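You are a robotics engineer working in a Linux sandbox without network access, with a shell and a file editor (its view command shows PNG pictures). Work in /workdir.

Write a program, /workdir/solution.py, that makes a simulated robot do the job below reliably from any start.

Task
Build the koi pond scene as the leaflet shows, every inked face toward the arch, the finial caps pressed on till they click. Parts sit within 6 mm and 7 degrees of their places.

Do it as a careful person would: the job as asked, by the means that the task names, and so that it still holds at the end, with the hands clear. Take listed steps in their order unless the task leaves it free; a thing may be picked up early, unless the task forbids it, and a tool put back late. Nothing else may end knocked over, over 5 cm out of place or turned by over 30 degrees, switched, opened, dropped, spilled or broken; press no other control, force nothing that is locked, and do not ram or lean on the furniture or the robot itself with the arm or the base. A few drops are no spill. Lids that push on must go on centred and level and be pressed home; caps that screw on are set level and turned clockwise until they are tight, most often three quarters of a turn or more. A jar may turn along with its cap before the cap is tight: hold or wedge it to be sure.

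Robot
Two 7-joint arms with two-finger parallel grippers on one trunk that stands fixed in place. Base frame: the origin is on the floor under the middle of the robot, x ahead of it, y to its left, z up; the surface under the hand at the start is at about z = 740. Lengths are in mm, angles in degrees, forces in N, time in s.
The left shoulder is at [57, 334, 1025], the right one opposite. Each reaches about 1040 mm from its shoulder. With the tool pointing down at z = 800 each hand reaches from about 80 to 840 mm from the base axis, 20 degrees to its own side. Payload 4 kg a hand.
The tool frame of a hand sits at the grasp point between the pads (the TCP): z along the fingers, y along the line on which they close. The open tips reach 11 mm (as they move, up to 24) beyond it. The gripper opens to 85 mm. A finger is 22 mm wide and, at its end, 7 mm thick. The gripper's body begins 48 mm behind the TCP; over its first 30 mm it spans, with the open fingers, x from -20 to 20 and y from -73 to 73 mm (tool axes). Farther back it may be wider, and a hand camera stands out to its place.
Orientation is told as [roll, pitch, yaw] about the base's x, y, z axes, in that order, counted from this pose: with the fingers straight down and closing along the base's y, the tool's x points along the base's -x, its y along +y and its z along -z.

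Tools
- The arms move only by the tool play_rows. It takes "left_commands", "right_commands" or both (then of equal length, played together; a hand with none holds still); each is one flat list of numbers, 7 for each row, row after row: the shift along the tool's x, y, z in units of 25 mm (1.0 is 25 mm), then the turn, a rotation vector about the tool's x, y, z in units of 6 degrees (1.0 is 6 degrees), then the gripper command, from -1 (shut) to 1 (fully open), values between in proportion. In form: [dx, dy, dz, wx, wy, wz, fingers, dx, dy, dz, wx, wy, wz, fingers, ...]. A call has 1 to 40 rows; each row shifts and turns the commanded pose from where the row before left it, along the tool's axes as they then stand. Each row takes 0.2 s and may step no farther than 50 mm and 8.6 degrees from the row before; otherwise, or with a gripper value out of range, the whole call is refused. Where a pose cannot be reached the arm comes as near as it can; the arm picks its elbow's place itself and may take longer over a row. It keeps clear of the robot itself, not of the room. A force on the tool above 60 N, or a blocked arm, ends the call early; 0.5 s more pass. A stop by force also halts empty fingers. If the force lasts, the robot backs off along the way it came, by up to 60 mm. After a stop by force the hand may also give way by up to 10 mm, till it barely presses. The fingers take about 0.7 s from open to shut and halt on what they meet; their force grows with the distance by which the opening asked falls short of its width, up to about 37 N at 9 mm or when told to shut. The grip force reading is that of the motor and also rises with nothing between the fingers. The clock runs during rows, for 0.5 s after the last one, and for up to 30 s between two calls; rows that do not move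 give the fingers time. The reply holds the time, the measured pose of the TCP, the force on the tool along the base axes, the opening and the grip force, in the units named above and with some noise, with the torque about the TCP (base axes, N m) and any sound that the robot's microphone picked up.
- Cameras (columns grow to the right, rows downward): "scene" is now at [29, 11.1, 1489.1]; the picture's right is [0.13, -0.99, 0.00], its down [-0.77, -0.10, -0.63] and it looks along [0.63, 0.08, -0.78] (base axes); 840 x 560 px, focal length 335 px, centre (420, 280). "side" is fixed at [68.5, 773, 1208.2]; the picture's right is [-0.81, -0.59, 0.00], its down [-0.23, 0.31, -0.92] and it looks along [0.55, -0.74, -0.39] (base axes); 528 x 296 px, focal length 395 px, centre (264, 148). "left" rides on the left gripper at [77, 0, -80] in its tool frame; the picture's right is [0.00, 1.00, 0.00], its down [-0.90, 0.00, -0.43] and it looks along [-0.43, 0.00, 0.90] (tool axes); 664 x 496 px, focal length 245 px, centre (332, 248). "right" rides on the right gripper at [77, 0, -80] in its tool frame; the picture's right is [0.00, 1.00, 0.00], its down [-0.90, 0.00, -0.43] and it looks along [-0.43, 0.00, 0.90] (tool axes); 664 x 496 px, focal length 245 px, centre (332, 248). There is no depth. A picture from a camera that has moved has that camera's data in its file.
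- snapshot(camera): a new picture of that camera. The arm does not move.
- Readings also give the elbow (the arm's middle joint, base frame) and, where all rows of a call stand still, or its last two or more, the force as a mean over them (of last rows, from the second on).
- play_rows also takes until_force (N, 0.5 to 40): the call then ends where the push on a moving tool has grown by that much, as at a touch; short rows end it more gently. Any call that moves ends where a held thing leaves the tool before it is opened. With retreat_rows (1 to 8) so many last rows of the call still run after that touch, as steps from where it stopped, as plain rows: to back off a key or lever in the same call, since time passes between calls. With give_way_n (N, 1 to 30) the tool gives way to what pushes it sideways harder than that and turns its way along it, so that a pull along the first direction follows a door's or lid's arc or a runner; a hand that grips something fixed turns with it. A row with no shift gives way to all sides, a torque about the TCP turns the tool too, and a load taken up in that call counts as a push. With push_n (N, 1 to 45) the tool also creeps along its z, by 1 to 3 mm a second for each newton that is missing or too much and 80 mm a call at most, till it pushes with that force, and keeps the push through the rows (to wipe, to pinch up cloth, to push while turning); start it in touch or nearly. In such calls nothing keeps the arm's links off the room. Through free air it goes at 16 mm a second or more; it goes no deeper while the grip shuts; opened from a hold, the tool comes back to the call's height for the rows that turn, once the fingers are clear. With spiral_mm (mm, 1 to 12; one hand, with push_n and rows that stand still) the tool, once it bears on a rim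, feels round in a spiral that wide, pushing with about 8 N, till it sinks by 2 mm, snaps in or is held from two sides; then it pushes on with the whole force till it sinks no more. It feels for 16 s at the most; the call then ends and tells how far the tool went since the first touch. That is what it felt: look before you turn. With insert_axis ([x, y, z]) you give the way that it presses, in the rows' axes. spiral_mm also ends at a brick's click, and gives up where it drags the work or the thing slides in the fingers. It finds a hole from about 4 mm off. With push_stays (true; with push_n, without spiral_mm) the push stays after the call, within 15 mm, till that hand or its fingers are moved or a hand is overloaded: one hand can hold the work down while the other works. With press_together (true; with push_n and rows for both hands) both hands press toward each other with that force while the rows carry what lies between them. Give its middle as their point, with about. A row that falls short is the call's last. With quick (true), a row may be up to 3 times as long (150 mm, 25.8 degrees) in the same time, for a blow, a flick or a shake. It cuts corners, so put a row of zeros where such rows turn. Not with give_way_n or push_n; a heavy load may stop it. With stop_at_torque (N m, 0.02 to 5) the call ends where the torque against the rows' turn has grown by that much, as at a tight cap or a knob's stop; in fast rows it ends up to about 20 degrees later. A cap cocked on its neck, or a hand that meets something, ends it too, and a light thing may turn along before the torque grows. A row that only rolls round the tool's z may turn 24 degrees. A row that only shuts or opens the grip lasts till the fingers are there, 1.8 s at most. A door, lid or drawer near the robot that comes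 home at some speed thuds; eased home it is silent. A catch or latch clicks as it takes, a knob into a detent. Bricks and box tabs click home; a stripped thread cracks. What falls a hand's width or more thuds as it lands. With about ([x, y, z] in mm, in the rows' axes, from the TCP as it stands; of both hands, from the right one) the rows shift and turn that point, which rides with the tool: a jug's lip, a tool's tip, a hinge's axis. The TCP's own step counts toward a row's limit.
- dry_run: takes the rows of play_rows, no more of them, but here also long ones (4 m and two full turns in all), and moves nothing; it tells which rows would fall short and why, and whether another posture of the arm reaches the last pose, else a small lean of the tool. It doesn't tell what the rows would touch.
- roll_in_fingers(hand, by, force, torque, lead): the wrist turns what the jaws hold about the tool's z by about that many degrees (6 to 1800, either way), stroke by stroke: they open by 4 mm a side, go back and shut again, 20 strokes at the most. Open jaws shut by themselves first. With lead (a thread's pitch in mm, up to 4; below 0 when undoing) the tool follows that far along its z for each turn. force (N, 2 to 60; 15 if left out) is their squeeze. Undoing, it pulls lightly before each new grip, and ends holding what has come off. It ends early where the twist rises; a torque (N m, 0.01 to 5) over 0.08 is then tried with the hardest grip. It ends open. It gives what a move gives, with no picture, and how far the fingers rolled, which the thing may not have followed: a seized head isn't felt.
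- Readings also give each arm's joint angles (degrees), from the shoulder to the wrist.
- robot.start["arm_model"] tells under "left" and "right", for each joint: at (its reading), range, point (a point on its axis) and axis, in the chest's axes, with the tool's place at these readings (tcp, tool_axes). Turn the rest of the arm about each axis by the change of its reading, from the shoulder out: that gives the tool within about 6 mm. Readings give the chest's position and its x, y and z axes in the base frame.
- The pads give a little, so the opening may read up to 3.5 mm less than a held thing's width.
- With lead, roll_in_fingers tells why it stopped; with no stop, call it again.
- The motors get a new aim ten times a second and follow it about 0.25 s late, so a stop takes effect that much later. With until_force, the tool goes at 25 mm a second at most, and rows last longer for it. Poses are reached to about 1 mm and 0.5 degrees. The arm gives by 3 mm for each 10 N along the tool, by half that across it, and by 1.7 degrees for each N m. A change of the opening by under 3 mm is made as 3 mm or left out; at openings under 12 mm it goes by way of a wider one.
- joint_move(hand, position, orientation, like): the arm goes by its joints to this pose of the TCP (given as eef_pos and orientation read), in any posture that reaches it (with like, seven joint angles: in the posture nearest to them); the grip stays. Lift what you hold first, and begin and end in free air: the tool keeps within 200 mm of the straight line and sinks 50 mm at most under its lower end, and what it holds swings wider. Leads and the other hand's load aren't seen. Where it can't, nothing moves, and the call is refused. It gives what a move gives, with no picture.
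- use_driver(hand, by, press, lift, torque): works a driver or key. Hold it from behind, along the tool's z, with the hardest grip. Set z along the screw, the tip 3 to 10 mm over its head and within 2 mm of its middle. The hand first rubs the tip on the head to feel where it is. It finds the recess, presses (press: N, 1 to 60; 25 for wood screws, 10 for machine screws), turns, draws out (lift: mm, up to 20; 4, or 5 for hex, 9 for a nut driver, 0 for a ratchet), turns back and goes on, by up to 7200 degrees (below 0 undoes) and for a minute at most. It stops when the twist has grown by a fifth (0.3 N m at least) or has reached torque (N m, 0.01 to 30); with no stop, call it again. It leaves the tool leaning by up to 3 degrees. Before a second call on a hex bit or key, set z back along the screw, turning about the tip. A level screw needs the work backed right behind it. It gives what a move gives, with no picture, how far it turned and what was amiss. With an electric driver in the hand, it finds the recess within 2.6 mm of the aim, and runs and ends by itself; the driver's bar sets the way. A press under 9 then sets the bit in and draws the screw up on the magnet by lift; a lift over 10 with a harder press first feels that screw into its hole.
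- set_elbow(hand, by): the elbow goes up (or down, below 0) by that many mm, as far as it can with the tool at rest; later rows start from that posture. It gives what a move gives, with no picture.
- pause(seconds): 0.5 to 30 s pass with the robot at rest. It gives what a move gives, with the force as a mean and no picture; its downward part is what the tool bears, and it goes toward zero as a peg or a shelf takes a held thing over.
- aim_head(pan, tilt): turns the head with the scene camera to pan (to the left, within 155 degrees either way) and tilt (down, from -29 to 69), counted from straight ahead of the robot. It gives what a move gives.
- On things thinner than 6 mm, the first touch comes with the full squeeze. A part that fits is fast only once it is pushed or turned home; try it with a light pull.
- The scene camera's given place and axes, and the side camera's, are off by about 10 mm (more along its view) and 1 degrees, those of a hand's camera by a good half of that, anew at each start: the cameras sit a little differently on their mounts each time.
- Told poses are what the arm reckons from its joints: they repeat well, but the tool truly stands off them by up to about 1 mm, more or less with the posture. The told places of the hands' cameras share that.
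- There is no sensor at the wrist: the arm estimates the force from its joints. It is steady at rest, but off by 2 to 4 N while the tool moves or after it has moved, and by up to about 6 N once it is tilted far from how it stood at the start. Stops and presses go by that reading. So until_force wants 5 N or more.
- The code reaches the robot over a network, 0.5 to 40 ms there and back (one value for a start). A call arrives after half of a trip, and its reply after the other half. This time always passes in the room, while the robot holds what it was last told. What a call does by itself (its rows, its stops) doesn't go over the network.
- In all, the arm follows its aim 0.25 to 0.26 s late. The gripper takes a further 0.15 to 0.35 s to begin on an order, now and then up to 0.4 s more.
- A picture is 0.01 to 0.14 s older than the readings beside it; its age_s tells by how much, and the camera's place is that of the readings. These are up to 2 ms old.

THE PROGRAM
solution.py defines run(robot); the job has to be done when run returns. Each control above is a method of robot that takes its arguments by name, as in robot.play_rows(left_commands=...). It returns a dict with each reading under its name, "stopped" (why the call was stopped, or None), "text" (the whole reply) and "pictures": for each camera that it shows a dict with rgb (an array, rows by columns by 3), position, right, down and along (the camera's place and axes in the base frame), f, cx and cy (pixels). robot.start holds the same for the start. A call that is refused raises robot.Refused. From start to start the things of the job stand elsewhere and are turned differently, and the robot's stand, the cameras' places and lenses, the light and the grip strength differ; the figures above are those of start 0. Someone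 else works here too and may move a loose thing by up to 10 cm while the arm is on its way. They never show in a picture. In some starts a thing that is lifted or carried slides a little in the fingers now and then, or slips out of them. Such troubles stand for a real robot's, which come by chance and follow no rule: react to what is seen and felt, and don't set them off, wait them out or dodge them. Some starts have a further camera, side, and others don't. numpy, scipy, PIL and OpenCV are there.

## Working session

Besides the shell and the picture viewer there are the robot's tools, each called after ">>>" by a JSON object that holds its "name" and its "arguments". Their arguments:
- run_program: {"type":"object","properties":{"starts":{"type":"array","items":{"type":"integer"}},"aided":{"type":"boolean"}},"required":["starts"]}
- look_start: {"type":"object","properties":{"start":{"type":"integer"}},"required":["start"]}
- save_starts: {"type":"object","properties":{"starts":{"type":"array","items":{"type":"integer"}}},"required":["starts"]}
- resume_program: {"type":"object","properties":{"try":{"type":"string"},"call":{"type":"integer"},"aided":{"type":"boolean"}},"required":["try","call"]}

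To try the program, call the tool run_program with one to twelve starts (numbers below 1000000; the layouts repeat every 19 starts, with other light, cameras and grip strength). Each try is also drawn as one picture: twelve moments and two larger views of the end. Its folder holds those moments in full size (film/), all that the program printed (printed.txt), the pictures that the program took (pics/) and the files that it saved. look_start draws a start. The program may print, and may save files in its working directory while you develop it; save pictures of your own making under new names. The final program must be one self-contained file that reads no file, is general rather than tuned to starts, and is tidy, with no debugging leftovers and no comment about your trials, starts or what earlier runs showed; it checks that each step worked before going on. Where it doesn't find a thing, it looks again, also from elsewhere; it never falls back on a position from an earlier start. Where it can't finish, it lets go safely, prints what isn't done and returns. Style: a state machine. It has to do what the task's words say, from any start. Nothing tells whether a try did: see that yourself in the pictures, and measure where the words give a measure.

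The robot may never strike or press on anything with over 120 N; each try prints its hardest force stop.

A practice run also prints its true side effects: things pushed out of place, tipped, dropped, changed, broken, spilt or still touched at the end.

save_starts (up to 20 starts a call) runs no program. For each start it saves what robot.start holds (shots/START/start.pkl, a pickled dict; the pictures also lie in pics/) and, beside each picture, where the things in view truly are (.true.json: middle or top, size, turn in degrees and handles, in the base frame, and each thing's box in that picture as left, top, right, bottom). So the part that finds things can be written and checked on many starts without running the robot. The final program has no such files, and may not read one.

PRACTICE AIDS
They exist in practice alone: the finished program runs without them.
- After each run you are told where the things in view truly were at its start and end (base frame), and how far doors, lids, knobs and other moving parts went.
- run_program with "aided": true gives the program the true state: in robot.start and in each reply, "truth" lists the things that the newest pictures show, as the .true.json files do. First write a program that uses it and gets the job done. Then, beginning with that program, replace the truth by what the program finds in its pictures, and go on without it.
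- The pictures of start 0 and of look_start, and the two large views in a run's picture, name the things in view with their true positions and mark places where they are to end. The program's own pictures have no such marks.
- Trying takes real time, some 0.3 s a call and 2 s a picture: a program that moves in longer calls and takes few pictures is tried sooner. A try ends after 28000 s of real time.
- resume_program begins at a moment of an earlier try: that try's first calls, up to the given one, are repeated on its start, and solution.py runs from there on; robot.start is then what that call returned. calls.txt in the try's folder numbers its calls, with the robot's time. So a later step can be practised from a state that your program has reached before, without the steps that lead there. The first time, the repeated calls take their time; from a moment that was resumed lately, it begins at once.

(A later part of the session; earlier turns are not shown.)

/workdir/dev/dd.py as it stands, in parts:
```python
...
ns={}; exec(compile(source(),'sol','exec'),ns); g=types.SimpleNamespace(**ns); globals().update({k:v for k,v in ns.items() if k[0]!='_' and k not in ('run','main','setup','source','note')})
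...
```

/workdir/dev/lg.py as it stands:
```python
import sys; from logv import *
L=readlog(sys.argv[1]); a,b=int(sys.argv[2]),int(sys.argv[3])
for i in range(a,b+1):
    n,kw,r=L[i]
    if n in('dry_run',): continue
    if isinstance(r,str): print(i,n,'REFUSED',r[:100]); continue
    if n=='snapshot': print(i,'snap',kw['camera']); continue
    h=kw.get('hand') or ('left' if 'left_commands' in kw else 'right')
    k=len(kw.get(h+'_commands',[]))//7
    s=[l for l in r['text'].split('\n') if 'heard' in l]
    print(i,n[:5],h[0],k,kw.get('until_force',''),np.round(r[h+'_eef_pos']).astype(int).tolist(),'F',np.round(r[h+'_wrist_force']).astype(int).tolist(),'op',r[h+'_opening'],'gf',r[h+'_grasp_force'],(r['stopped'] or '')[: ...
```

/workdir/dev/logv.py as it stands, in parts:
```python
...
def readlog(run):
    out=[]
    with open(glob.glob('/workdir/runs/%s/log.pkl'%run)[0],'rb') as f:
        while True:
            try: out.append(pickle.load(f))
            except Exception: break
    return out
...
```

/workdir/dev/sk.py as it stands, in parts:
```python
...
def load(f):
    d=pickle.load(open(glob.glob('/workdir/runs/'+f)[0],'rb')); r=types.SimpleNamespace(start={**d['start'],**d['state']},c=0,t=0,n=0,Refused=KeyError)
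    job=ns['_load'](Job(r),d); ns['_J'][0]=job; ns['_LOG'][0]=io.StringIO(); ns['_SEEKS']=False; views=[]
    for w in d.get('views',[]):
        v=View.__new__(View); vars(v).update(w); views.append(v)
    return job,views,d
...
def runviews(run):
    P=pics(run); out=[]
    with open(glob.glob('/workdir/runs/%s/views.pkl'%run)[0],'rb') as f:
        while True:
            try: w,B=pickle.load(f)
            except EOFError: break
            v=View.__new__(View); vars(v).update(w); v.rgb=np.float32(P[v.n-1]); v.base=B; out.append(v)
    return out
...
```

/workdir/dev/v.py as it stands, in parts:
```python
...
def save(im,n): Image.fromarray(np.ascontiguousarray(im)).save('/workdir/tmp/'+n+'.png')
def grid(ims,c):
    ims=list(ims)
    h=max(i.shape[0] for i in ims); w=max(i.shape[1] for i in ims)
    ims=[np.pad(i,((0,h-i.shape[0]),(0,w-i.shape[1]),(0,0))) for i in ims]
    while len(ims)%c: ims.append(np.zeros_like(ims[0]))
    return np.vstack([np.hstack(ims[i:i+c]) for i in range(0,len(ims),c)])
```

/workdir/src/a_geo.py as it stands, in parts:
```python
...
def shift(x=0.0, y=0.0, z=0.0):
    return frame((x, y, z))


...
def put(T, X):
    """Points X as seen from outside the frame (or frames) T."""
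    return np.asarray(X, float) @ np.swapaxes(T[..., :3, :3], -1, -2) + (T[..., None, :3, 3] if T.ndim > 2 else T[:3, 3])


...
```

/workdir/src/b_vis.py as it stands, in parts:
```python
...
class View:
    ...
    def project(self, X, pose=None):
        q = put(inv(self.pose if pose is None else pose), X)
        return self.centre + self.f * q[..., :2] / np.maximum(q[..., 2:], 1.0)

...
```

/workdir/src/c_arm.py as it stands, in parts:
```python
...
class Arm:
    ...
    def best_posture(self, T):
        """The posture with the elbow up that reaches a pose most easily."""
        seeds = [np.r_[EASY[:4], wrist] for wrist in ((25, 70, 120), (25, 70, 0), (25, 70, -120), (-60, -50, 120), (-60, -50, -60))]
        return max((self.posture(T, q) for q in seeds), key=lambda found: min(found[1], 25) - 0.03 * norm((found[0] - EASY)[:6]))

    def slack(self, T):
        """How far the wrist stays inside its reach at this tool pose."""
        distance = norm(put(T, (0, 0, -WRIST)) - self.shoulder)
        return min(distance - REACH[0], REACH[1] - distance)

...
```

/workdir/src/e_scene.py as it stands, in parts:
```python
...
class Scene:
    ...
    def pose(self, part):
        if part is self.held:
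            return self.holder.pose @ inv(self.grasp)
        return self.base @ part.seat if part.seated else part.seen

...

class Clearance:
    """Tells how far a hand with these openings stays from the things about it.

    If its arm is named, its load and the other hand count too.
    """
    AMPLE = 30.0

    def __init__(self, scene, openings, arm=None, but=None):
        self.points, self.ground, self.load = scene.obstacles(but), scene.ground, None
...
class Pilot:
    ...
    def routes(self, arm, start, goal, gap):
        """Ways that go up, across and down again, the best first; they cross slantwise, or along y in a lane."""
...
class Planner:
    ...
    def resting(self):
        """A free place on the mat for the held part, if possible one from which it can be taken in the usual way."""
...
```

```bash
cd /workdir/runs; ls -la --time-style=full-iso 027_start43/notes.txt 027_start43/ck*.pkl | sort -k7 | sed -n '1p;$p'; ls -la --time-style=full-iso 028_start52/ck*.pkl | sort -k7 | sed -n '1p;$p'; cd ../dev; grep -n "cap" ../runs/027_start43/notes.txt | head -60 | cut -c1-220
```

```text
-rw-r--r-- 1 agent agent 53856 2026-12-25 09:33:04.613747100 +0000 027_start43/ck76.pkl
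-rw-r--r-- 1 agent agent 55137 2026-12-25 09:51:14.144231082 +0000 027_start43/notes.txt
-rw-r--r-- 1 agent agent 53853 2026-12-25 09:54:14.391689335 +0000 028_start52/ck76.pkl
-rw-r--r-- 1 agent agent 55243 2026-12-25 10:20:34.795030201 +0000 028_start52/ck1089.pkl
23:  32   35.0     seek cap 1 0.82 [ -97.3  -200.02  -10.43  -50.54   79.33   50.54] low -0.1 real 29
24:  32   35.0     seek cap 1 0.79 [-167.13 -195.4   -21.5     0.      0.     -0.48] low -1.5 real 29
517: 708  896.3 LOCATE left cap  real 873
520: 724  918.2     seek cap 2 0.82 [ -99.93 -200.91   -9.33  -49.86   79.63   49.86] low 1.0 real 892
521: 724  918.2 PLAN left cap  real 892
523: 724  918.2 PICK left cap  real 897
528: 738  949.4     match cap 1 0.81 [ -99.5  -200.24   -9.33  -49.92   79.6    49.92]
531: 742  955.5 CONSIDER left cap [ -23.01 -299.54 -117.27  -50.08   79.89   49.71] real 922
533: 742  955.5 SET_DOWN left cap  real 922
536: 752  970.1 RECOVER left cap there is no place for the left cap  real 938
537: 752  970.1 SET_DOWN left cap  real 938
539: 756  970.1 RECOVER left cap there is no place for the left cap  real 944
540: 756  970.1 SET_DOWN left cap  real 944
542: 760  970.1 RECOVER left cap there is no place for the left cap  real 950
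543: 760  970.1 REORIENT left cap  real 950
547: 766  981.3 SET_DOWN left cap  real 955
549: 772  987.9 RECOVER left cap there is no place for the left cap  real 963
550: 772  987.9 SET_DOWN left cap  real 963
552: 776  987.9 RECOVER left cap there is no place for the left cap  real 968
553: 776  987.9 SET_DOWN left cap  real 968
555: 780  987.9 RECOVER left cap there is no place for the left cap  real 973
556: 780  987.9 REORIENT left cap  real 973
560: 786  998.6 SET_DOWN left cap  real 978
562: 792 1005.6 RECOVER left cap there is no place for the left cap  real 986
563: 792 1005.6 SET_DOWN left cap  real 986
565: 796 1005.6 RECOVER left cap there is no place for the left cap  real 991
566: 796 1005.6 SET_DOWN left cap  real 991
568: 800 1005.6 RECOVER left cap there is no place for the left cap  real 995
569: 800 1005.6 REORIENT left cap  real 995
573: 806 1016.0 SET_DOWN left cap  real 1001
575: 812 1023.3 RECOVER left cap there is no place for the left cap  real 1009
576: 812 1023.3 SET_DOWN left cap  real 1009
578: 816 1023.3 RECOVER left cap there is no place for the left cap  real 1014
579: 816 1023.3 SET_DOWN left cap  real 1014
581: 820 1023.3 RECOVER left cap there is no place for the left cap  real 1019
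582: 820 1023.3 REORIENT left cap  real 1019
586: 826 1033.6 SET_DOWN left cap  real 1024
588: 832 1040.9 RECOVER left cap there is no place for the left cap  real 1033
589: 832 1040.9 SET_DOWN left cap  real 1033
591: 836 1040.9 RECOVER left cap there is no place for the left cap  real 1037
592: 836 1040.9 SET_DOWN left cap  real 1037
594: 840 1040.9 RECOVER left cap there is no place for the left cap  real 1042
595: 840 1040.9 SET_DOWN left cap  real 1042
597: 844 1040.9 RECOVER left cap there is no place for the left cap  real 1047
598: 844 1040.9 SET_DOWN left cap  real 1047
600: 848 1040.9 RECOVER left cap there is no place for the left cap  real 1052
601: 848 1040.9 GIVE_UP left cap  real 1052
605: 852 1064.2 LOCATE right cap  real 1062
608: 860 1072.8     seek cap 2 0.89 [-173.09 -186.64  -10.46   51.1    79.08  -51.1 ] low -0.2 real 1071
609: 860 1072.8 PLAN right cap  real 1071
611: 860 1072.8 PICK right cap  real 1072
618: 879 1099.7     match cap 1 0.90 [-173.   -186.68  -10.46   50.99   79.13  -50.99]
622: 884 1107.4 RECOVER right cap the fingers missed the right cap  real 1094
623: 884 1107.4 LOCATE right cap  real 1094
627: 894 1119.9     seek cap 2 0.87 [-132.71 -238.76  -10.39   11.7    89.45  -11.7 ] low -0.1 real 1106
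628: 894 1119.9 PLAN right cap  real 1106
630: 894 1119.9 PICK right cap  real 1106
633: 901 1132.9     match cap 1 0.93 [-133.72 -239.06  -10.39   11.23   89.49  -11.23]
636: 905 1138.8 CONSIDER right cap  real 1120
638: 905 1138.8 CARRY right cap [-119.53   90.98 -119.94   90.01   52.67  -90.3 ] real 1120
```

View /workdir/runs/027_start43/film.png

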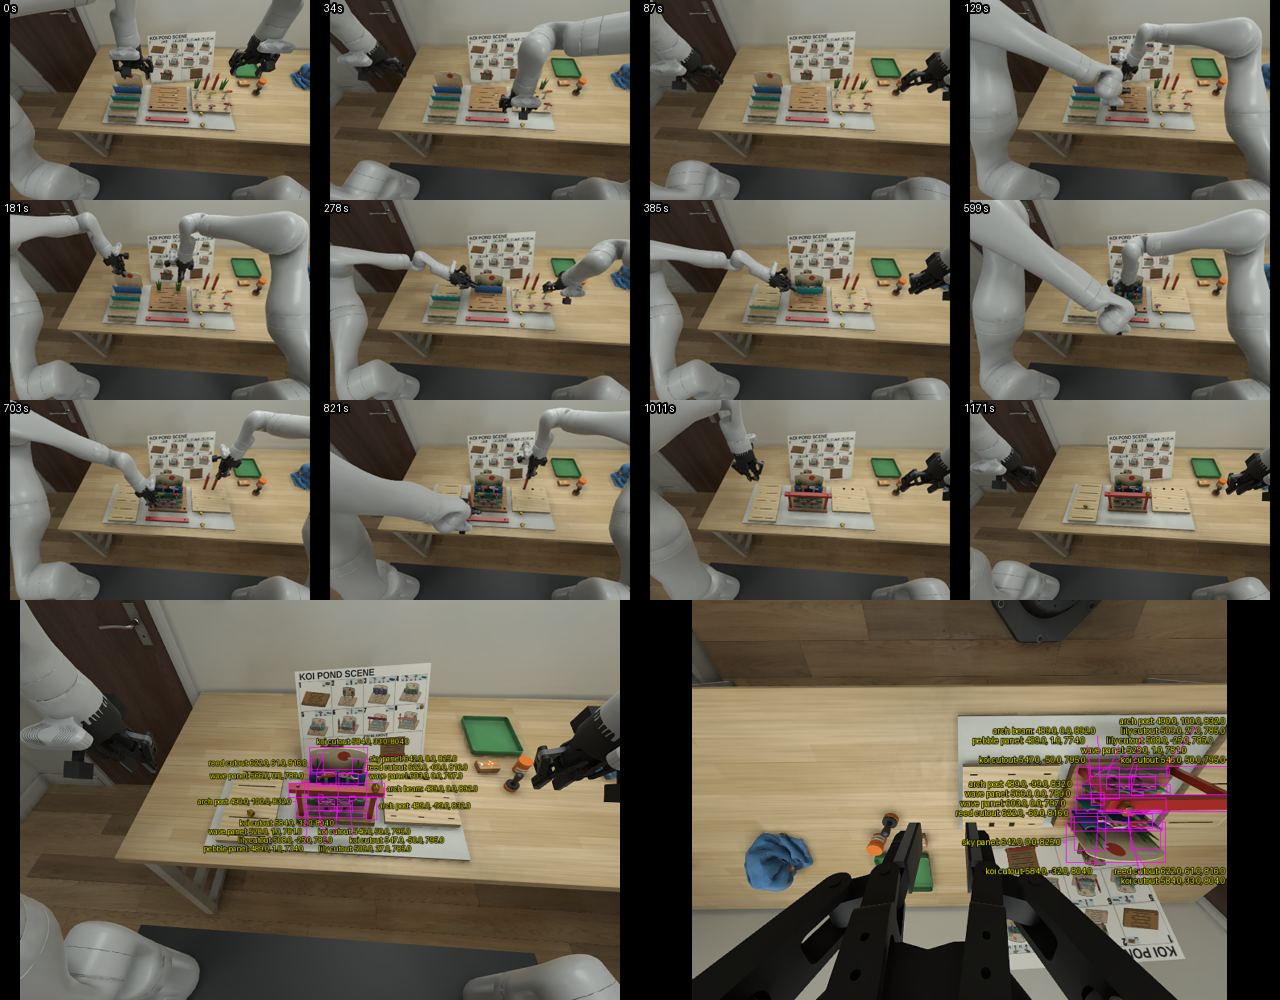

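```bash
cd /workdir/dev; sed -n '517,548p;598,660p' ../runs/027_start43/notes.txt | cut -c1-260; cat sk.py
```

```text
 708  896.3 LOCATE left cap  real 873
 718  911.5   look right #110 0 28 [564.96   1.99 768.1    0.15] err [-0.09  1.25  0.22] q [-16  59 -68  79  40  88 129]
 724  918.2   look right #111 15 21 [564.96   1.99 768.1    0.15] err [0.   1.17 0.37] q [-39  59 -85 118  68  60 160]
 724  918.2     seek cap 2 0.82 [ -99.93 -200.91   -9.33  -49.86   79.63   49.86] low 1.0 real 892
 724  918.2 PLAN left cap  real 892
 724  918.2   plan left aside w 24.2 off 0 tips [8.2  4.7  5.64] z [ 0.  0. -1.] part [ -99.93 -200.91   -9.33  -49.86   79.63   49.86]
 724  918.2 PICK left cap  real 897
 729  927.3     no route left [-101.69 -193.78   66.47] slack 58
 731  938.2     unrolled left
 736  948.4     set_elbow left {'by': 400} None [] F [1.6, -0.4, 1.7] op 32.7 z 833.1 q [-127  -59 -174   50   -5   72  -52]
 738  949.4   look left #112 0 10 [564.96   1.99 768.1    0.15] err [ 1.4   1.14 -0.68] q [-127  -59 -174   50   -5   72  -52]
 738  949.4     match cap 1 0.81 [ -99.5  -200.24   -9.33  -49.92   79.6    49.92]
 740  952.6     play_rows left {'until_force': 12} None [] F [1.6, 0.0, -0.3] op 32.7 z 775.8 q [-122  -64 -158   52  -22   68  -44]
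 741  954.2     grip left 0 25.7 31.7
 742  955.5 CONSIDER left cap [ -23.01 -299.54 -117.27  -50.08   79.89   49.71] real 922
 742  955.5   about None
 742  955.5 SET_DOWN left cap  real 922
 742  955.5     no route left [-147.35 -275.28   30.5 ] slack 22
 748  970.1     set_elbow left {'by': 400} None [] F [0.1, -0.9, -1.9] op 25.7 z 1027.3 q [-150  -19 -148   89  -11   75   -1]
 752  970.1 RECOVER left cap there is no place for the left cap  real 938
 752  970.1 SET_DOWN left cap  real 938
 752  970.1     no route left [-139.59 -271.28   30.5 ] slack 22
 756  970.1 RECOVER left cap there is no place for the left cap  real 944
 756  970.1 SET_DOWN left cap  real 944
 756  970.1     no route left [-147.35 -275.28   30.5 ] slack 22
 760  970.1 RECOVER left cap there is no place for the left cap  real 950
 760  970.1 REORIENT left cap  real 950
 766  981.3   look right #113 16 28 [564.96   1.99 768.1    0.15] err [-0.66  1.27  0.24] q [  9  47 -64  71  44  84 112]
 766  981.3     seek sky 1 0.87 [77.22 -0.66 -0.5   0.    0.   -0.53] low 6.0 real 955
 766  981.3   FOLLOW False [564.96   1.99 768.1    0.15]
 766  981.3 SET_DOWN left cap  real 955
 768  987.9     no route left [-147.76 -284.     30.5 ] slack 15
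 844 1040.9 SET_DOWN left cap  real 1047
 844 1040.9     no route left [-139.59 -271.28   30.5 ] slack 22
 848 1040.9 RECOVER left cap there is no place for the left cap  real 1052
 848 1040.9 GIVE_UP left cap  real 1052
 849 1059.3     play_rows left {'until_force': 6} None [] F [0.7, -0.8, 1.3] op 25.7 z 827.4 q [-148  -36 -144  108  -30   46   16]
 850 1061.6     play_rows left {'until_force': 6} stopped in row 9 (left hand): the force on the tool changed by as much as was asked; the c [] F [2.1, -0.9, 2.1] op 25.1 z 792.2 q [-148  -41 -144  109  -36   42   21]
 851 1062.9     grip left 35.2 34.6 0.1
 852 1064.2 LOCATE right cap  real 1062
 856 1068.3   look right #117 0 12 [564.96   1.99 768.1    0.15] err [-0.06  1.17  0.2 ] q [-19  52 -63  97  36  74 126]
 860 1072.8   look right #118 19 29 [564.96   1.99 768.1    0.15] err [0.01 1.07 0.31] q [-43  48 -84 131  65  49 155]
 860 1072.8     seek cap 2 0.89 [-173.09 -186.64  -10.46   51.1    79.08  -51.1 ] low -0.2 real 1071
 860 1072.8 PLAN right cap  real 1071
 860 1072.8   plan right usual w 19.4 off 0 tips [ 3.04  0.   11.71] z [-0.19  0.43 -0.88] part [-173.09 -186.64  -10.46   51.1    79.08  -51.1 ]
 860 1072.8 PICK right cap  real 1072
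 863 1072.8     no route right [-163.64 -207.59   67.7 ] slack 143
 867 1084.1     set_elbow left {'by': 400} None [] F [1.3, 1.2, 0.0] op 34.6 z 1088.1 q [ -90  -11  -65  102  -14   74 -152]
 870 1084.1     no route right [-163.64 -207.59   67.7 ] slack 143
 874 1094.5     unrolled right
 877 1098.7     set_elbow right {'by': 400} None [] F [0.2, -0.3, 0.6] op 28.4 z 834.9 q [-168  -35 -157  113  -43   59  -26]
 879 1099.7   look right #119 0 20 [564.96   1.99 768.1    0.15] err [0.09 0.91 0.07] q [-168  -35 -157  113  -43   59  -26]
 879 1099.7     match cap 1 0.90 [-173.   -186.68  -10.46   50.99   79.13  -50.99]
 881 1103.0     play_rows right {'until_force': 12} None [] F [-0.1, 2.3, -1.0] op 28.4 z 775.8 q [-160  -47 -143  115  -58   62   -9]
 882 1104.5     grip right 0 0.0 23.9
 883 1106.0     grip right 28.4 28.7 0.0
 884 1107.4 RECOVER right cap the fingers missed the right cap  real 1094
 884 1107.4 LOCATE right cap  real 1094
 887 1113.5     set_elbow right {'by': 400} None [] F [1.1, 0.8, 1.5] op 28.7 z 860.4 q [-146  -38 -148   97  -22   69 -173]
 890 1116.0   look right #120 0 12 [564.96   1.99 768.1    0.15] err [0.02 1.09 0.01] q [-146  -38 -148   97  -22   69 -173]
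 894 1119.9   look right #121 21 29 [564.     1.06 768.13   0.24] err [ 0.04  0.86 -0.04] q [-154  -18 -155  131  -38   30  -94]
 894 1119.9     seek cap 2 0.87 [-132.71 -238.76  -10.39   11.7    89.45  -11.7 ] low -0.1 real 1106
 894 1119.9 PLAN right cap  real 1106
 894 1119.9   plan right usual w 19.4 off 0 tips [ 1.89  0.   11.01] z [-0.55  0.15 -0.82] part [-132.71 -238.76  -10.39   11.7    89.45  -11.7 ]
 894 1119.9 PICK right cap  real 1106
 897 1129.0     joint_move right {} None [] F [1.0, -0.4, -0.6] op 84.8 z 1088.2 q [-61  10 -37 101 -26  87 -62]
 901 1132.9   look right #122 0 6 [564.     1.06 768.13   0.24] err [0.1  1.17 0.16] q [-16  58 -39  78  15  85 -37]
 901 1132.9     match cap 1 0.93 [-133.72 -239.06  -10.39   11.23   89.49  -11.23]
 903 1136.2     play_rows right {'until_force': 12} None [] F [0.8, -0.7, 2.8] op 28.4 z 775.3 q [-15  63 -38  79  18  79 -37]
 904 1137.5     grip right 0 19.5 31.5
 905 1138.8 CONSIDER right cap  real 1120
 905 1138.8   about 105
 905 1138.8 CARRY right cap [-119.53   90.98 -119.94   90.01   52.67  -90.3 ] real 1120
 911 1152.6 FEEL right cap [ 1.23  0.21 23.54 -0.06  0.24  0.02] real 1138
 913 1153.6   look right #123 0 10 [564.     1.06 768.13   0.24] err [-0.09  0.93  0.62] q [-40  78 -90  92  29  61  67]
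 915 1157.5     play_rows right {'until_force': 6} stopped in row 12 (right hand): the force on the tool changed by as much as was asked; the [] F [1.5, -0.4, 1.0] op 19.5 z 925.9 q [-41  80 -90  93  31  60  68]
 915 1157.5 PRESS right cap [ 1.   -0.38  2.63 -0.18 -0.06  0.06] real 1145
 916 1160.9     play_rows right {'until_force': 25} stopped in row 14 (right hand): the force on the tool changed by as much as was asked; the ['heard: snap'] F [1.6, 1.0, 2.9] op 19.5 z 922.0 q [-41  81 -89  93  31  59  69]
 917 1161.7 RELEASE right cap [ 0.83 -1.17 -1.04 -0.12 -0.16 -0.06] real 1152
 918 1163.0     grip right 29.0 28.7 0.0
 919 1164.3 CHECK right cap  real 1155
 921 1165.3   look right #124 0 10 [564.     1.06 768.13   0.24] err [-0.09  0.93  0.61] q [-40  78 -90  92  29  62  67]
 921 1165.3     match cap 1 0.75 [-75.27 -97.33 130.72   0.     0.     0.  ]
 921 1165.3     match cap 1 0.55 [-75.76 -96.72 137.94   0.     0.     0.  ]
 921 1165.3 FINISH   real 1157
from dd import *
from h1 import show
def load(f):
    d=pickle.load(open(glob.glob('/workdir/runs/'+f)[0],'rb')); r=types.SimpleNamespace(start={**d['start'],**d['state']},c=0,t=0,n=0,Refused=KeyError)
    job=ns['_load'](Job(r),d); ns['_J'][0]=job; ns['_LOG'][0]=io.StringIO(); ns['_SEEKS']=False; views=[]
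    for w in d.get('views',[]):
        v=View.__new__(View); vars(v).update(w); views.append(v)
    return job,views,d
if __name__=='__main__':
    ims=[]
    for f in sys.argv[1:]:
        job,views,d=load(f); ims+=show(views,job.part.model,d['found'][0],'%s %.2f'%(d['part'],d['found'][1]),size=330)
    save(grid(ims,4),'sk')
def runviews(run):
    P=pics(run); out=[]
    with open(glob.glob('/workdir/runs/%s/views.pkl'%run)[0],'rb') as f:
        while True:
            try: w,B=pickle.load(f)
            except EOFError: break
            v=View.__new__(View); vars(v).update(w); v.rgb=np.float32(P[v.n-1]); v.base=B; out.append(v)
    return out
def plan_view(v,B,z,x0=-220,x1=260,y0=-420,y1=380,s=1.5):
    xs=x1-np.arange(int((x1-x0)*s))/s; ys=y1-np.arange(int((y1-y0)*s))/s
    im=np.uint8(v.pick(v.project(put(B,mesh(xs,ys,z))).reshape(len(xs),len(ys),2),method=cv2.INTER_CUBIC).clip(0,255))
    for x in range(-400,400,20):
        for y in range(-500,500,20): cv2.circle(im,(int((y1-y)*s),int((x1-x)*s)),2 if x%100==0 and y%100==0 else 1,(255,0,255) if x%100 and y%100 else (0,0,255),-1)
    return im
```

```bash
cd /workdir/dev; cat n.sh; sh n.sh 028 | sed 's/ | ELBOW [a-z]*//g; s/ | no route [lr] \[[^]]*\]/ nr/g' | cut -c1-420 | grep -n -i -A3 "recover" | head -90
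```

```text
python nl.py "$@" | sed 's/ | plan \([a-z]*\) usual[^|]*|/ \1 |/; s/ | \(PLAN\|CONSIDER\|CARRY\|RELEASE\|CHECK\|PICK\)@[0-9]*//g; s/the commanded pose is now th[e]*//; s/\(no route [lr]\)[a-z]* \(\[[^]]*\]\) slack [-0-9]*\( | no route [lr][^|]*[0-9]\)*/\1 \2/g; s/ | INSERT@[0-9]*/ I/g; s/ | ALIGN@[0-9]*/ A/g; s/stopped in row \([0-9]*\) ([a-z]* hand)/row \1/' | cut -c1-900
3:93 RECOVER left reed the left reed slipped out
4-93 LOCATE left reed | seek reed 4 0.73 [43 -310 -1.9 125 -0.8 -125] low 15.8 | plan left edges w 33.7 off 0 tips [-0.5 0.2 70] z [0 0 -1] part [43 -310 -1.9 125 -0.8 -125] nr | unrolled left 0.76
5:128 RECOVER left reed the fingers missed the left reed
6-128 LOCATE left reed | seek reed 4 0.71 [40 -294 -1.4 124 6.7 -123] low 16.5 | plan right edges w 33.3 off 0 tips [-0.5 0.2 67] z [0 0 -1] part [40 -294 -1.4 124 6.7 -123] | SWING right 0.79
7-160 PRESENT left reed | seek reed 2 0.67 [-80 -54 115 15 31 82] low 120.6 | HAND_OVER@173 A 0.75 I 0.68 0.67 0.66
8-204 LOCATE right reed 0.70 right | SWING right A 0.70 I 0.67 0.79 0.78
--
17:557 RECOVER green wave the green wave slipped out
18-557 LOCATE green wave | seek green wave 4 0.83 [-108 210 -2.2 -0.6 -88 -0.5] low 15.7 | plan right edges w 36.5 off 0 tips [0.2 -77 18] z [0 0 -1] part [-108 210 -2.2 -0.6 -88 -0.5] 0.84
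19-587 PRESENT green wave nr | unrolled left | seek green wave 2 0.57 [-59 -51 140 -4.1 -7.5 -89] low 144.5 | HAND_OVER@616 nr
20:638 RECOVER green wave there is no way to the seat of the green wave nr
21:645 RECOVER green wave there is no way to the seat of the green wave | REORIENT@645 nr | SWING right | FOLLOW@668
22-668 PRESENT green wave nr | SWING left | seek green wave 2 0.82 [-59 -61 142 -50 -1.2 0.7] low 96.2 | HAND_OVER@684 A 0.85 I 0.83 0.80 0.51
23-714 LOCATE left lily 0.81 right A 0.77 I 0.73 0.80 0.61
24-748 LOCATE right lily 0.78 right A 0.84 I 0.72 0.82 0.82
--
30:972 RECOVER left cap the left cap slipped out
31-972 LOCATE left cap | seek cap 4 0.85 [-103 -298 -9.7 -124 2.1 124] low 0.6 left 0.92 | FEEL@1007 | PRESS@1011 0.83 0.58
32-1017 LOCATE right cap | seek cap 2 0.83 [-147 -143 -10 7.8 90 -7.8] low 0.1 | plan left aside w 22.4 off 0 tips [8.2 0.6 9.3] z [0 0 -1] part [-147 -143 -10 7.8 90 -7.8] 0.93 | SET_DOWN@1039
33-1046 LOCATE right cap | seek cap 2 0.87 [-150 -289 -9.4 -36 85 36] low 0.9 right nr | unrolled right 0.90 | FEEL@1079 | PRESS@1083 0.57 0.56 | FINISH@1089
```

```bash
cd /workdir/dev; cat mv.py | head -30; python lg.py 027 870 886 | cut -c1-220; ls ../runs/027_start43/pics | tail -12
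```

```text
"""matches of a run: mv.py run call,call,..."""
from sk import *
import re
def matches(run):
    V={v.n:v for v in runviews(run)}; out=[]; K=kit(); last=[]
    for l in open('/workdir/runs/%s/notes.txt'%run):
        w=l.split()
        if len(w)<4: continue
        if w[2]=='look': last.append((int(l.split('#')[1].split()[0]),w[3]))
        m=re.search(r'match (.*?) (\d) (\d\.\d\d) \[(.*)\]',l)
        if m and m.group(1)!='leaflet' and last:
            p=[p for p in K if p.name.endswith(m.group(1))][0]; n,cam=last[-1]
            if m.group(2)!='1' or n not in V: continue
            v=V[n]; x=np.array(m.group(4).split(),float)
            out.append(types.SimpleNamespace(call=int(w[0]),view=v,cam=cam,model=p.shown if abs(x[1])>140 else p.model,pose=v.base@twist(x),score=float(m.group(3)),name=m.group(1),x=x))
    return out
def crop(m,size=380,dots=True):
    v=m.view; X=v.project(put(m.pose,m.model.cloud)); c=(X.min(0)+X.max(0))/2; h=max(np.ptp(X,axis=0))/2+10; s=size/2/h
    M=np.array([[-s,0,size/2+s*c[0]],[0,-s,size/2+s*c[1]]]); im=cv2.warpAffine(np.uint8(v.rgb),M,(size,size),flags=cv2.INTER_CUBIC)
    if dots:
        for q in v.project(put(m.pose,m.model.contour(put(inv(m.pose),v.eye))[0])): cv2.circle(im,np.int32(M[:,:2]@q+M[:,2]),1,(255,0,255),-1)
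    cv2.putText(im,'%d %s %.2f'%(m.call,m.cam,m.score),(4,14),0,.5,(255,255,0),1); return im
if __name__=='__main__':
    M=matches(sys.argv[1]); ims=[]
    for c in eval(sys.argv[2]):
        m=[m for m in M if m.call>=c][0]; ims.append(crop(m)); print(m.call,m.view.white,m.x)
    save(grid(ims,4),'a')
938_right.json
938_right.png
949_right.json
949_right.png
953_right.json
953_right.png
961_right.json
961_right.png
973_right.json
973_right.png
981_right.json
981_right.pngTraceback (most recent call last):
  File "/workdir/dev/lg.py", line 2, in <module>
    L=readlog(sys.argv[1]); a,b=int(sys.argv[2]),int(sys.argv[3])
  File "/workdir/dev/logv.py", line 4, in readlog
    with open(glob.glob('/workdir/runs/%s/log.pkl'%run)[0],'rb') as f:
              ~~~~~~~~~~~~~~~~~~~~~~~~~~~~~~~~~~~~~~~~~^^^
IndexError: list index out of range
```

```bash
cd /workdir/dev; python lg.py 027_start43 876 886 | cut -c1-220; python - <<'E'
from sk import *
V={v.n:v for v in runviews('027_start43')}
ims=[]
for n,c in ((110,(-140,-200,-10)),(111,(-140,-200,-10)),(117,(-160,-200,-10)),(118,(-160,-200,-10)),(119,(-160,-200,-10)),(120,(-160,-200,-10))):
    v=V[n]; p=v.project(put(v.base,np.array([c])))[0]; h=90 if n!=119 else 160; s=400/2/h
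    M=np.array([[s,0,200-s*p[0]],[0,s,200-s*p[1]]]); im=cv2.warpAffine(np.uint8(v.rgb),M,(400,400),flags=cv2.INTER_CUBIC); cv2.putText(im,str(n),(4,14),0,.5,(255,255,0),1); ims.append(im)
save(grid(ims,3),'a')
E
```

```text
876 play_ r 7  [402, -208, 835] F [0, 0, 1] op 28.4 gf 0.1 
877 set_e r 0  [401, -207, 835] F [0, 0, 1] op 28.4 gf 0.1 
878 pause r 0  [401, -207, 835] F [0, 0, 0] op 28.4 gf 0.0 
879 snap right
880 play_ r 4  [402, -208, 798] F [0, 0, 1] op 28.4 gf 0.0 
881 play_ r 5 12 [402, -207, 776] F [0, 2, -1] op 28.4 gf 0.0 
882 play_ r 2  [402, -207, 776] F [0, 2, -1] op 0.0 gf 23.9 
883 play_ r 2  [402, -207, 776] F [0, 2, -1] op 28.7 gf 0.0 
884 play_ r 4  [402, -207, 806] F [-1, -1, -2] op 28.7 gf 0.1 
886 play_ r 16  [420, -198, 861] F [0, -1, 2] op 28.7 gf 0.0 
```

View /workdir/tmp/a.png

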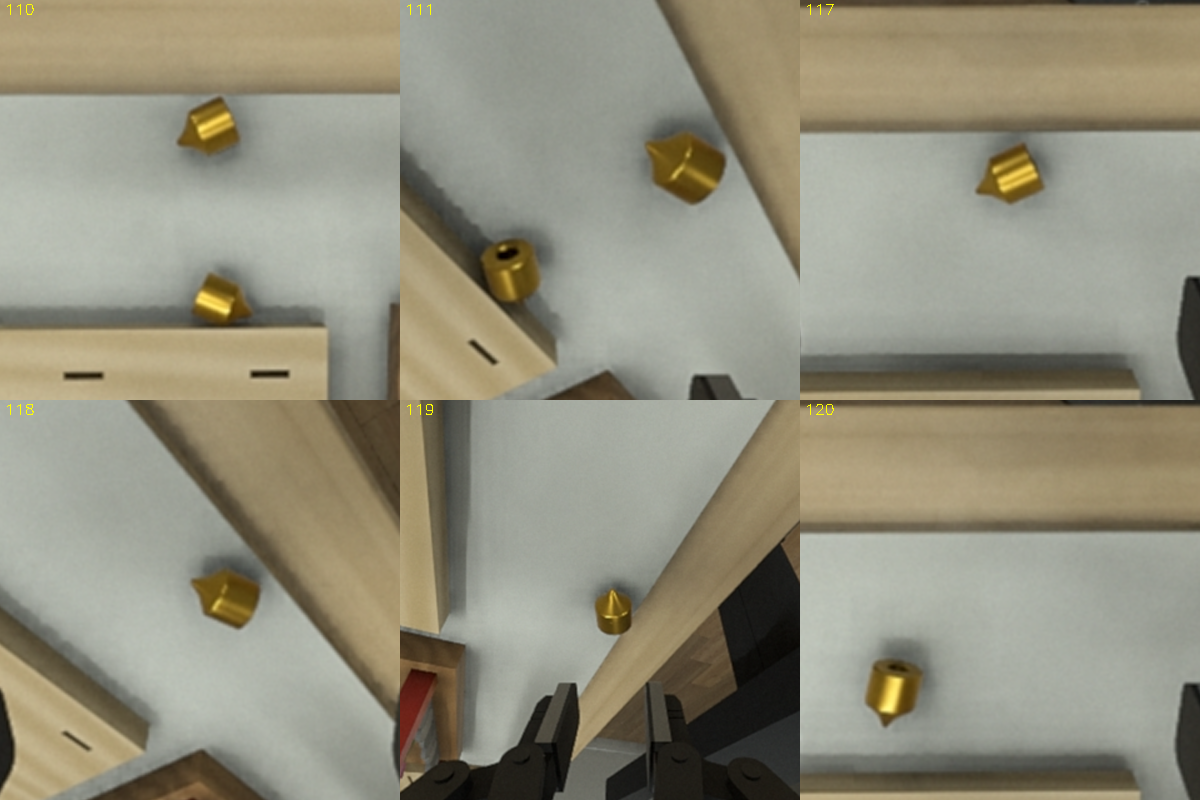

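```bash
cd /workdir/dev; python - <<'E'
from logv import *
L=readlog('027_start43')
for i in list(range(725,732))+list(range(743,762)):
    n,kw,r=L[i]
    if n=='dry_run': print(i,len(list(kw.values())[0])//7,(r if isinstance(r,str) else r['text'])[:520].replace('\n',' | '))
    else: print(i,n)
E
```

```text
725 3 every row is in reach
726 play_rows
727 8 left hand would fall short: row 3, 4, 5, 6, 7, 8 (row 3: joint 6, 7 at its end (1 is at the shoulder); short by 44.0 mm and 12.0 degrees; another posture of the arm reaches the last pose)
728 7 left hand would fall short: row 3, 4, 5, 6, 7 (row 3: joint 6, 7 at its end (1 is at the shoulder); short by 127.0 mm and 38.0 degrees; another posture of the arm reaches the last pose)
729 8 left hand would fall short: row 3, 4, 5, 6, 7, 8 (row 3: joint 6, 7 at its end (1 is at the shoulder); short by 54.0 mm and 15.0 degrees; another posture of the arm reaches the last pose)
730 play_rows
731 play_rows
743 5 every row is in reach
744 play_rows
745 play_rows
746 play_rows
747 play_rows
748 set_elbow
749 joint_move
750 joint_move
751 joint_move
752 joint_move
753 joint_move
754 joint_move
755 joint_move
756 joint_move
757 joint_move
758 joint_move
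759 joint_move
760 joint_move
761 2 every row is in reach
```

```bash
cd /workdir/dev; python - <<'E'
from logv import *
L=readlog('027_start43')
for i in list(range(749,757)):
    n,kw,r=L[i]
    print(i,{k:np.round(v).tolist() if k!='hand' else v for k,v in kw.items()},(r if isinstance(r,str) else r['text'])[:420].replace('\n',' | '))
from sk import *
job,_,d=load('027_start43/ck742.pkl')
P=job.planner; pose=P.resting(); T=pose@job.scene.grasp; print(ns['rel'](T), T[:3,:3].round(2))
arm=job.arm; print(arm.best_posture(T))
g=ns['Clearance'](job.scene,arm.opening,arm); print(g(shift(z=25)@T), g(arm.pose))
ps=job.pilot.routes(arm,arm.pose,shift(z=25)@T,g); print(len(ps))
for t in np.linspace(0,1,6): print(arm.slack(shift(z=25+t*100)@T), g(shift(z=25+t*100)@T))
print(job.rig.right.pose[:3,3], arm.pose[:3,3],arm.pose[:3,:3].round(2))
E
```

```text
749 {'hand': 'left', 'position': [475.0, 250.0, 1028.0], 'orientation': [0.0, 0.0, 170.0], 'like': [-18.0, 22.0, -41.0, 89.0, 15.0, 75.0, -15.0]} it found no way there; nothing moved
750 {'hand': 'left', 'position': [475.0, 250.0, 1028.0], 'orientation': [0.0, 0.0, 145.0], 'like': [-20.0, 22.0, -44.0, 89.0, 16.0, 75.0, 9.0]} it found no way there; nothing moved
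751 {'hand': 'left', 'position': [475.0, 250.0, 1028.0], 'orientation': [0.0, 0.0, -165.0], 'like': [-17.0, 21.0, -39.0, 89.0, 14.0, 75.0, -39.0]} it found no way there; nothing moved
752 {'hand': 'left', 'position': [475.0, 250.0, 1028.0], 'orientation': [0.0, 0.0, 120.0], 'like': [-21.0, 23.0, -47.0, 89.0, 17.0, 76.0, 33.0]} it found no way there; nothing moved
753 {'hand': 'left', 'position': [475.0, 250.0, 1028.0], 'orientation': [0.0, 0.0, 110.0], 'like': [-17.0, 21.0, -39.0, 89.0, 14.0, 75.0, 46.0]} it found no way there; nothing moved
754 {'hand': 'left', 'position': [475.0, 250.0, 1028.0], 'orientation': [0.0, 0.0, 85.0], 'like': [-18.0, 22.0, -41.0, 89.0, 15.0, 75.0, 70.0]} it found no way there; nothing moved
755 {'hand': 'left', 'position': [475.0, 250.0, 1028.0], 'orientation': [0.0, 0.0, 135.0], 'like': [-15.0, 21.0, -37.0, 89.0, 13.0, 75.0, 22.0]} it found no way there; nothing moved
756 {'hand': 'left', 'position': [475.0, 250.0, 1028.0], 'orientation': [0.0, 0.0, 60.0], 'like': [-20.0, 22.0, -44.0, 89.0, 16.0, 75.0, 94.0]} it found no way there; nothing moved
[-147.35 -275.28    5.5   155.77  -90.2     0.  ] [[ 0.5  -0.87  0.  ]
 [-0.87 -0.5   0.  ]
 [ 0.    0.   -1.  ]]
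(array([ 50.71,  74.97, -38.96,  32.61,  38.19,  79.26, -10.88]), np.float64(30.605958754330516))
-26.42743801126184 7.355130543775219
0
22.176304659776406 -26.42743801126184
19.573597817264613 -26.42743801126184
16.4226905595998 -26.42743801126184
12.73076738870941 -26.42743801126184
8.506087689471883 -26.42743801126184
3.757897894408984 -26.42743801126184
[ 382.   -379.16 1088.13] [ 464.72 -191.6   797.59] [[ 1.    0.07 -0.  ]
 [ 0.07 -1.   -0.01]
 [-0.    0.01 -1.  ]]
```

```bash
cd /workdir/dev; python - <<'E'
from logv import *
np.set_printoptions(suppress=True,linewidth=200,precision=2)
L=readlog('027_start43'); m=L[0][2]['arm_model']['left']; print(np.array(m['range']).T); print(np.array(m['axis'])[0], np.array(m['point'])[:2])
for run in ['023_start32','027_start43','028_start52']:
    L=readlog(run); print(run); st=L[0][2]; was={'left':0,'right':0}
    for i,(n,kw,r) in enumerate(L[1:],1):
        if n=='joint_move': print('  ',i,'JM',kw['hand'],np.round(st[kw['hand']+'_joint angles']).astype(int),'->',np.round(kw['like']).astype(int),'REFUSED' if isinstance(r,str) else '') if not(isinstance(r,str) and L[i-1][0]=='joint_move') else None
        if isinstance(r,dict) and 'left_joint angles' in r:
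            for h in was:
                q=r[h+'_joint angles']; w=q[1]<0
                if w and not was[h]: print('  ',i,n,h,'flip',np.round(st[h+'_joint angles']).astype(int),np.round(q).astype(int),np.round(st[h+'_eef_pos']),np.round(r[h+'_eef_pos']))
                was[h]=w
            st=r
E
```

```text
[[-175. -126. -175.    2. -175. -117. -175.]
 [ 175.  126.  175.  145.  175.  117.  175.]]
[ 0.  0. -1.] [[  60.   330.  -128.4]
 [  60.6  335.3    0. ]]
023_start32
   2 JM left [ -5  27 -36  76  16  82 150] -> [-67   2 -58  98   0  71 175] 
   4 JM right [-11  32 -49  81  24  78 142] -> [-66   2 -57  98   0  71 175] 
   152 play_rows left flip [ 14  26  24 102 158 -36  22] [ -7 -10   8 111 175 -58  17] [596. 354. 930.] [ 400.  400. 1088.]
   153 JM left [ -7 -10   8 111 175 -58  17] -> [-67   1 -42 101 -19  79  95] 
   540 play_rows left flip [ -86   35 -113  102   36   84  150] [ -81  -25 -116  136   28   14   97] [ 383.  401. 1087.] [378. 170. 902.]
   617 play_rows left flip [ -87   38 -131  137   58   36  139] [ -87  -30 -148   93   36   74   68] [ 375.  201. 1043.] [ 375.   20. 1043.]
   644 JM left [ -98   26 -127  130   77   65   81] -> [ -77   56 -128  105   47   90  172] 
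   698 JM right [ -75   33 -106   97   31   94  148] -> [ -62   -5  -41  104  -14   73 -126] 
   698 joint_move right flip [ -75   33 -106   97   31   94  148] [ -59   -5  -39  104  -13   72 -127] [ 362. -379. 1090.] [ 384. -369. 1089.]
   715 JM right [ -50   24  -65   98    5   60 -123] -> [-80  63 -86 122 -10  26  87] REFUSED
   736 JM left [ -76   45 -120  102   46   95  136] -> [-74   6 -47 102 -24  81 -74] 
027_start43
   2 JM left [  7  19 -30  82  10  81 144] -> [-66   2 -58  98   0  71 175] 
   4 JM right [-42  30 -80  83  30  91 145] -> [-65   2 -56  98   0  71 175] 
   346 play_rows left flip [ -90   28 -111  103   30   78  155] [ -88  -42 -125  127   -8   -3  134] [ 384.  382. 1087.] [448.  53. 867.]
   405 JM left [-123   16 -124  109   14   60  175] -> [-50   0 -39  99  -1  80  51] 
   563 play_rows left flip [ -86   31 -112  103   33   81  150] [ -83  -27 -120  132    0    8  135] [ 386.  379. 1088.] [386. 101. 895.]
   611 play_rows left flip [-104   13 -107  102   13   72  176] [ -87  -25 -126  133   27    8  108] [ 387.  378. 1089.] [386. 101. 893.]
   693 play_rows left flip [-106   14 -109  103   14   72  175] [-109   -4 -165  133   72   23   81] [ 386.  378. 1089.] [365.  45. 984.]
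   733 play_rows left flip [-135    5 -126  103    2   70  -37] [-111  -50 -151   59  -21   75  -52] [ 390.  376. 1086.] [ 383. -192.  903.]
   749 JM left [-150  -19 -148   89  -11   75   -1] -> [-18  22 -41  89  15  75 -15] REFUSED
   769 JM left [-148  -20 -146   89  -12   75    0] -> [-11  19 -30  89  10  74 -70] REFUSED
   789 JM left [-148  -20 -146   89  -12   75    0] -> [-11  19 -30  89  10  74 -70] REFUSED
   809 JM left [-148  -20 -146   89  -12   75    0] -> [-18  22 -41  89  15  75 -15] REFUSED
   829 JM left [-148  -20 -146   89  -12   75    0] -> [-11  19 -30  89  10  74 -70] REFUSED
   876 play_rows right flip [-119    4 -105  101   -7   76   -3] [-147  -47 -122  112  -58   79  -11] [ 376. -360. 1088.] [ 402. -208.  835.]
   897 JM right [-145    2 -126  101  -11   77 -103] -> [-63  10 -40 101 -25  87 -62] 
028_start52
   2 JM left [-35  37 -70  80  34  87 146] -> [-66   2 -58  98   0  71 175] 
   4 JM right [ -7  18 -44  84  13  83 143] -> [-66   2 -58  98   0  71 175] 
   46 play_rows right flip [ 27  44 -19  72   2  56  49] [ 42 -16  40 109  11  73 175] [517.  93. 902.] [ 348. -380. 1090.]
   83 JM right [ 63 -29  44 115  29  69 154] -> [-80 -14 -39 112 -34  77  89] 
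   112 play_rows right flip [ 23  40 -28  76  31  74  69] [ 43 -16  41 109  11  73 175] [526. -57. 939.] [ 348. -379. 1089.]
   119 play_rows left flip [-147   12 -139  108    8   71  -36] [-122  -64 -149   39  -29   80  -40] [ 345.  397. 1088.] [ 490. -207.  848.]
   151 JM right [ 83 -28  53 110  35  87  91] -> [-52  -5 -37 102  -2  82 127] 
   191 play_rows right flip [-105   25 -121  107   25   77  160] [ -93  -49 -136   83   -4   38  123] [ 348. -380. 1088.] [459. 159. 897.]
   211 JM right [-120   24 -131  113   24   65  163] -> [-54  -7 -35 104  -7  80  60] 
   211 joint_move right flip [-120   24 -131  113   24   65  163] [-53  -7 -34 104  -7  80  60] [ 365. -379. 1088.] [ 335. -375. 1089.]
   220 play_rows left flip [ 23  36  24  84 -32  65 -80] [  30  -13   36  109    7   72 -176] [572. 163. 922.] [ 348.  401. 1089.]
   249 JM left [-147   17 -139  112   10   61 -175] -> [-75  -5 -41 105 -23  82 103] 
   249 joint_move left flip [-147   17 -139  112   10   61 -175] [-73  -4 -40 105 -23  82 103] [ 365.  400. 1090.] [ 345.  368. 1088.]
   352 play_rows left flip [-107   26 -120  107   25   77  163] [ -95  -24 -126  133   19    4  123] [ 346.  400. 1087.] [423. 132. 899.]
   427 JM left [-120   36 -135  123   41   53  150] -> [-106   29 -128  112   38   75  126] 
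   445 play_rows right flip [-104   25 -121  107   25   78  158] [ -90  -45 -136   98    1   29  118] [ 348. -379. 1090.] [429. 101. 876.]
   464 JM right [-116   26 -130  112   26   67  160] -> [-74 -14 -43 108 -19  75  50] 
   464 joint_move right flip [-116   26 -130  112   26   67  160] [-71 -14 -42 108 -18  74  48] [ 365. -379. 1090.] [ 351. -374. 1088.]
   482 play_rows left flip [ -90   39 -124  107   38   88  144] [ -82  -30 -121  129   16   17  103] [ 347.  399. 1088.] [388. 121. 896.]
   519 play_rows left flip [-104   28 -120  107   27   79  160] [ -88  -27 -136  126   38   16   90] [ 346.  399. 1088.] [384.  50. 896.]
   545 JM left [-136   15 -133  108   14   70  166] -> [-62  -5 -40 102  -5  81  62] 
   545 joint_move left flip [-136   15 -133  108   14   70  166] [-61  -5 -40 102  -5  81  62] [ 349.  406. 1089.] [ 333.  398. 1089.]
   609 play_rows left flip [-147   11 -137  107    7   72  -28] [-164  -42 -143   79  -54  102  -39] [ 348.  400. 1089.] [502. 144. 995.]
   635 JM left [-155  -12 -139   99  -16   74 -161] -> [-34  12 -41 100   7  70  31] REFUSED
   642 JM left [-155  -12 -139   99  -16   74 -161] -> [-34  12 -41 100   7  70  31] REFUSED
   663 JM right [-152   10 -143  107    5   72 -173] -> [-44  -6 -31 103   0  80 118] 
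   663 joint_move right flip [-152   10 -143  107    5   72 -173] [-45  -6 -31 103  -1  80 118] [ 352. -380. 1088.] [ 332. -385. 1088.]
   670 play_rows right flip [ 28  46 -51  63  37  84 108] [ 44 -16  42 109  11  73 176] [438. 101. 983.] [ 347. -380. 1089.]
   674 JM left [-154  -12 -139   99  -16   74 -161] -> [-90  35 -74 117 -25  50 101] 
   702 play_rows left flip [-102   29 -120  106   29   80  157] [ -88  -31 -126  134   21    2  111] [ 348.  399. 1088.] [392.  99. 872.]
   738 play_rows left flip [-103   28 -120  106   28   79  159] [ -87  -25 -141  129   43   26   69] [ 348.  399. 1088.] [350.  96. 889.]
   770 play_rows left flip [ -96   34 -121  106   33   83  151] [ -79  -26 -130  133   43   14   83] [ 348.  399. 1088.] [347.  74. 889.]
   804 JM left [-155    5 -150  114    4   66  168] -> [-71   2 -42 102 -19  88 121] 
   813 play_rows right flip [44 42  0 79 -4 56 48] [ 45 -16  42 109  12  73 175] [458.  74. 862.] [ 348. -381. 1088.]
   858 play_rows left flip [ -88   40 -124  106   39   89  142] [ -86   -8 -144  118   35   59   73] [ 348.  400. 1088.] [ 339.  140. 1006.]
   936 play_rows left flip [-103   13 -152  135   42   32  120] [ -83  -34 -151  100   34   68   56] [ 333.  138. 1004.] [325.  18. 969.]
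   960 JM left [ -90   36 -135  134   76   82   76] -> [-46  -5 -30 103   1  79 123] 
   960 joint_move left flip [ -90   36 -135  134   76   82   76] [-47  -5 -31 103   0  79 123] [ 395.  445. 1087.] [ 332.  407. 1088.]
   1067 play_rows right flip [-116   14 -110  103    1   76   55] [-119  -54 -124   93  -27   79   49] [ 352. -364. 1089.] [ 382. -172.  839.]
```

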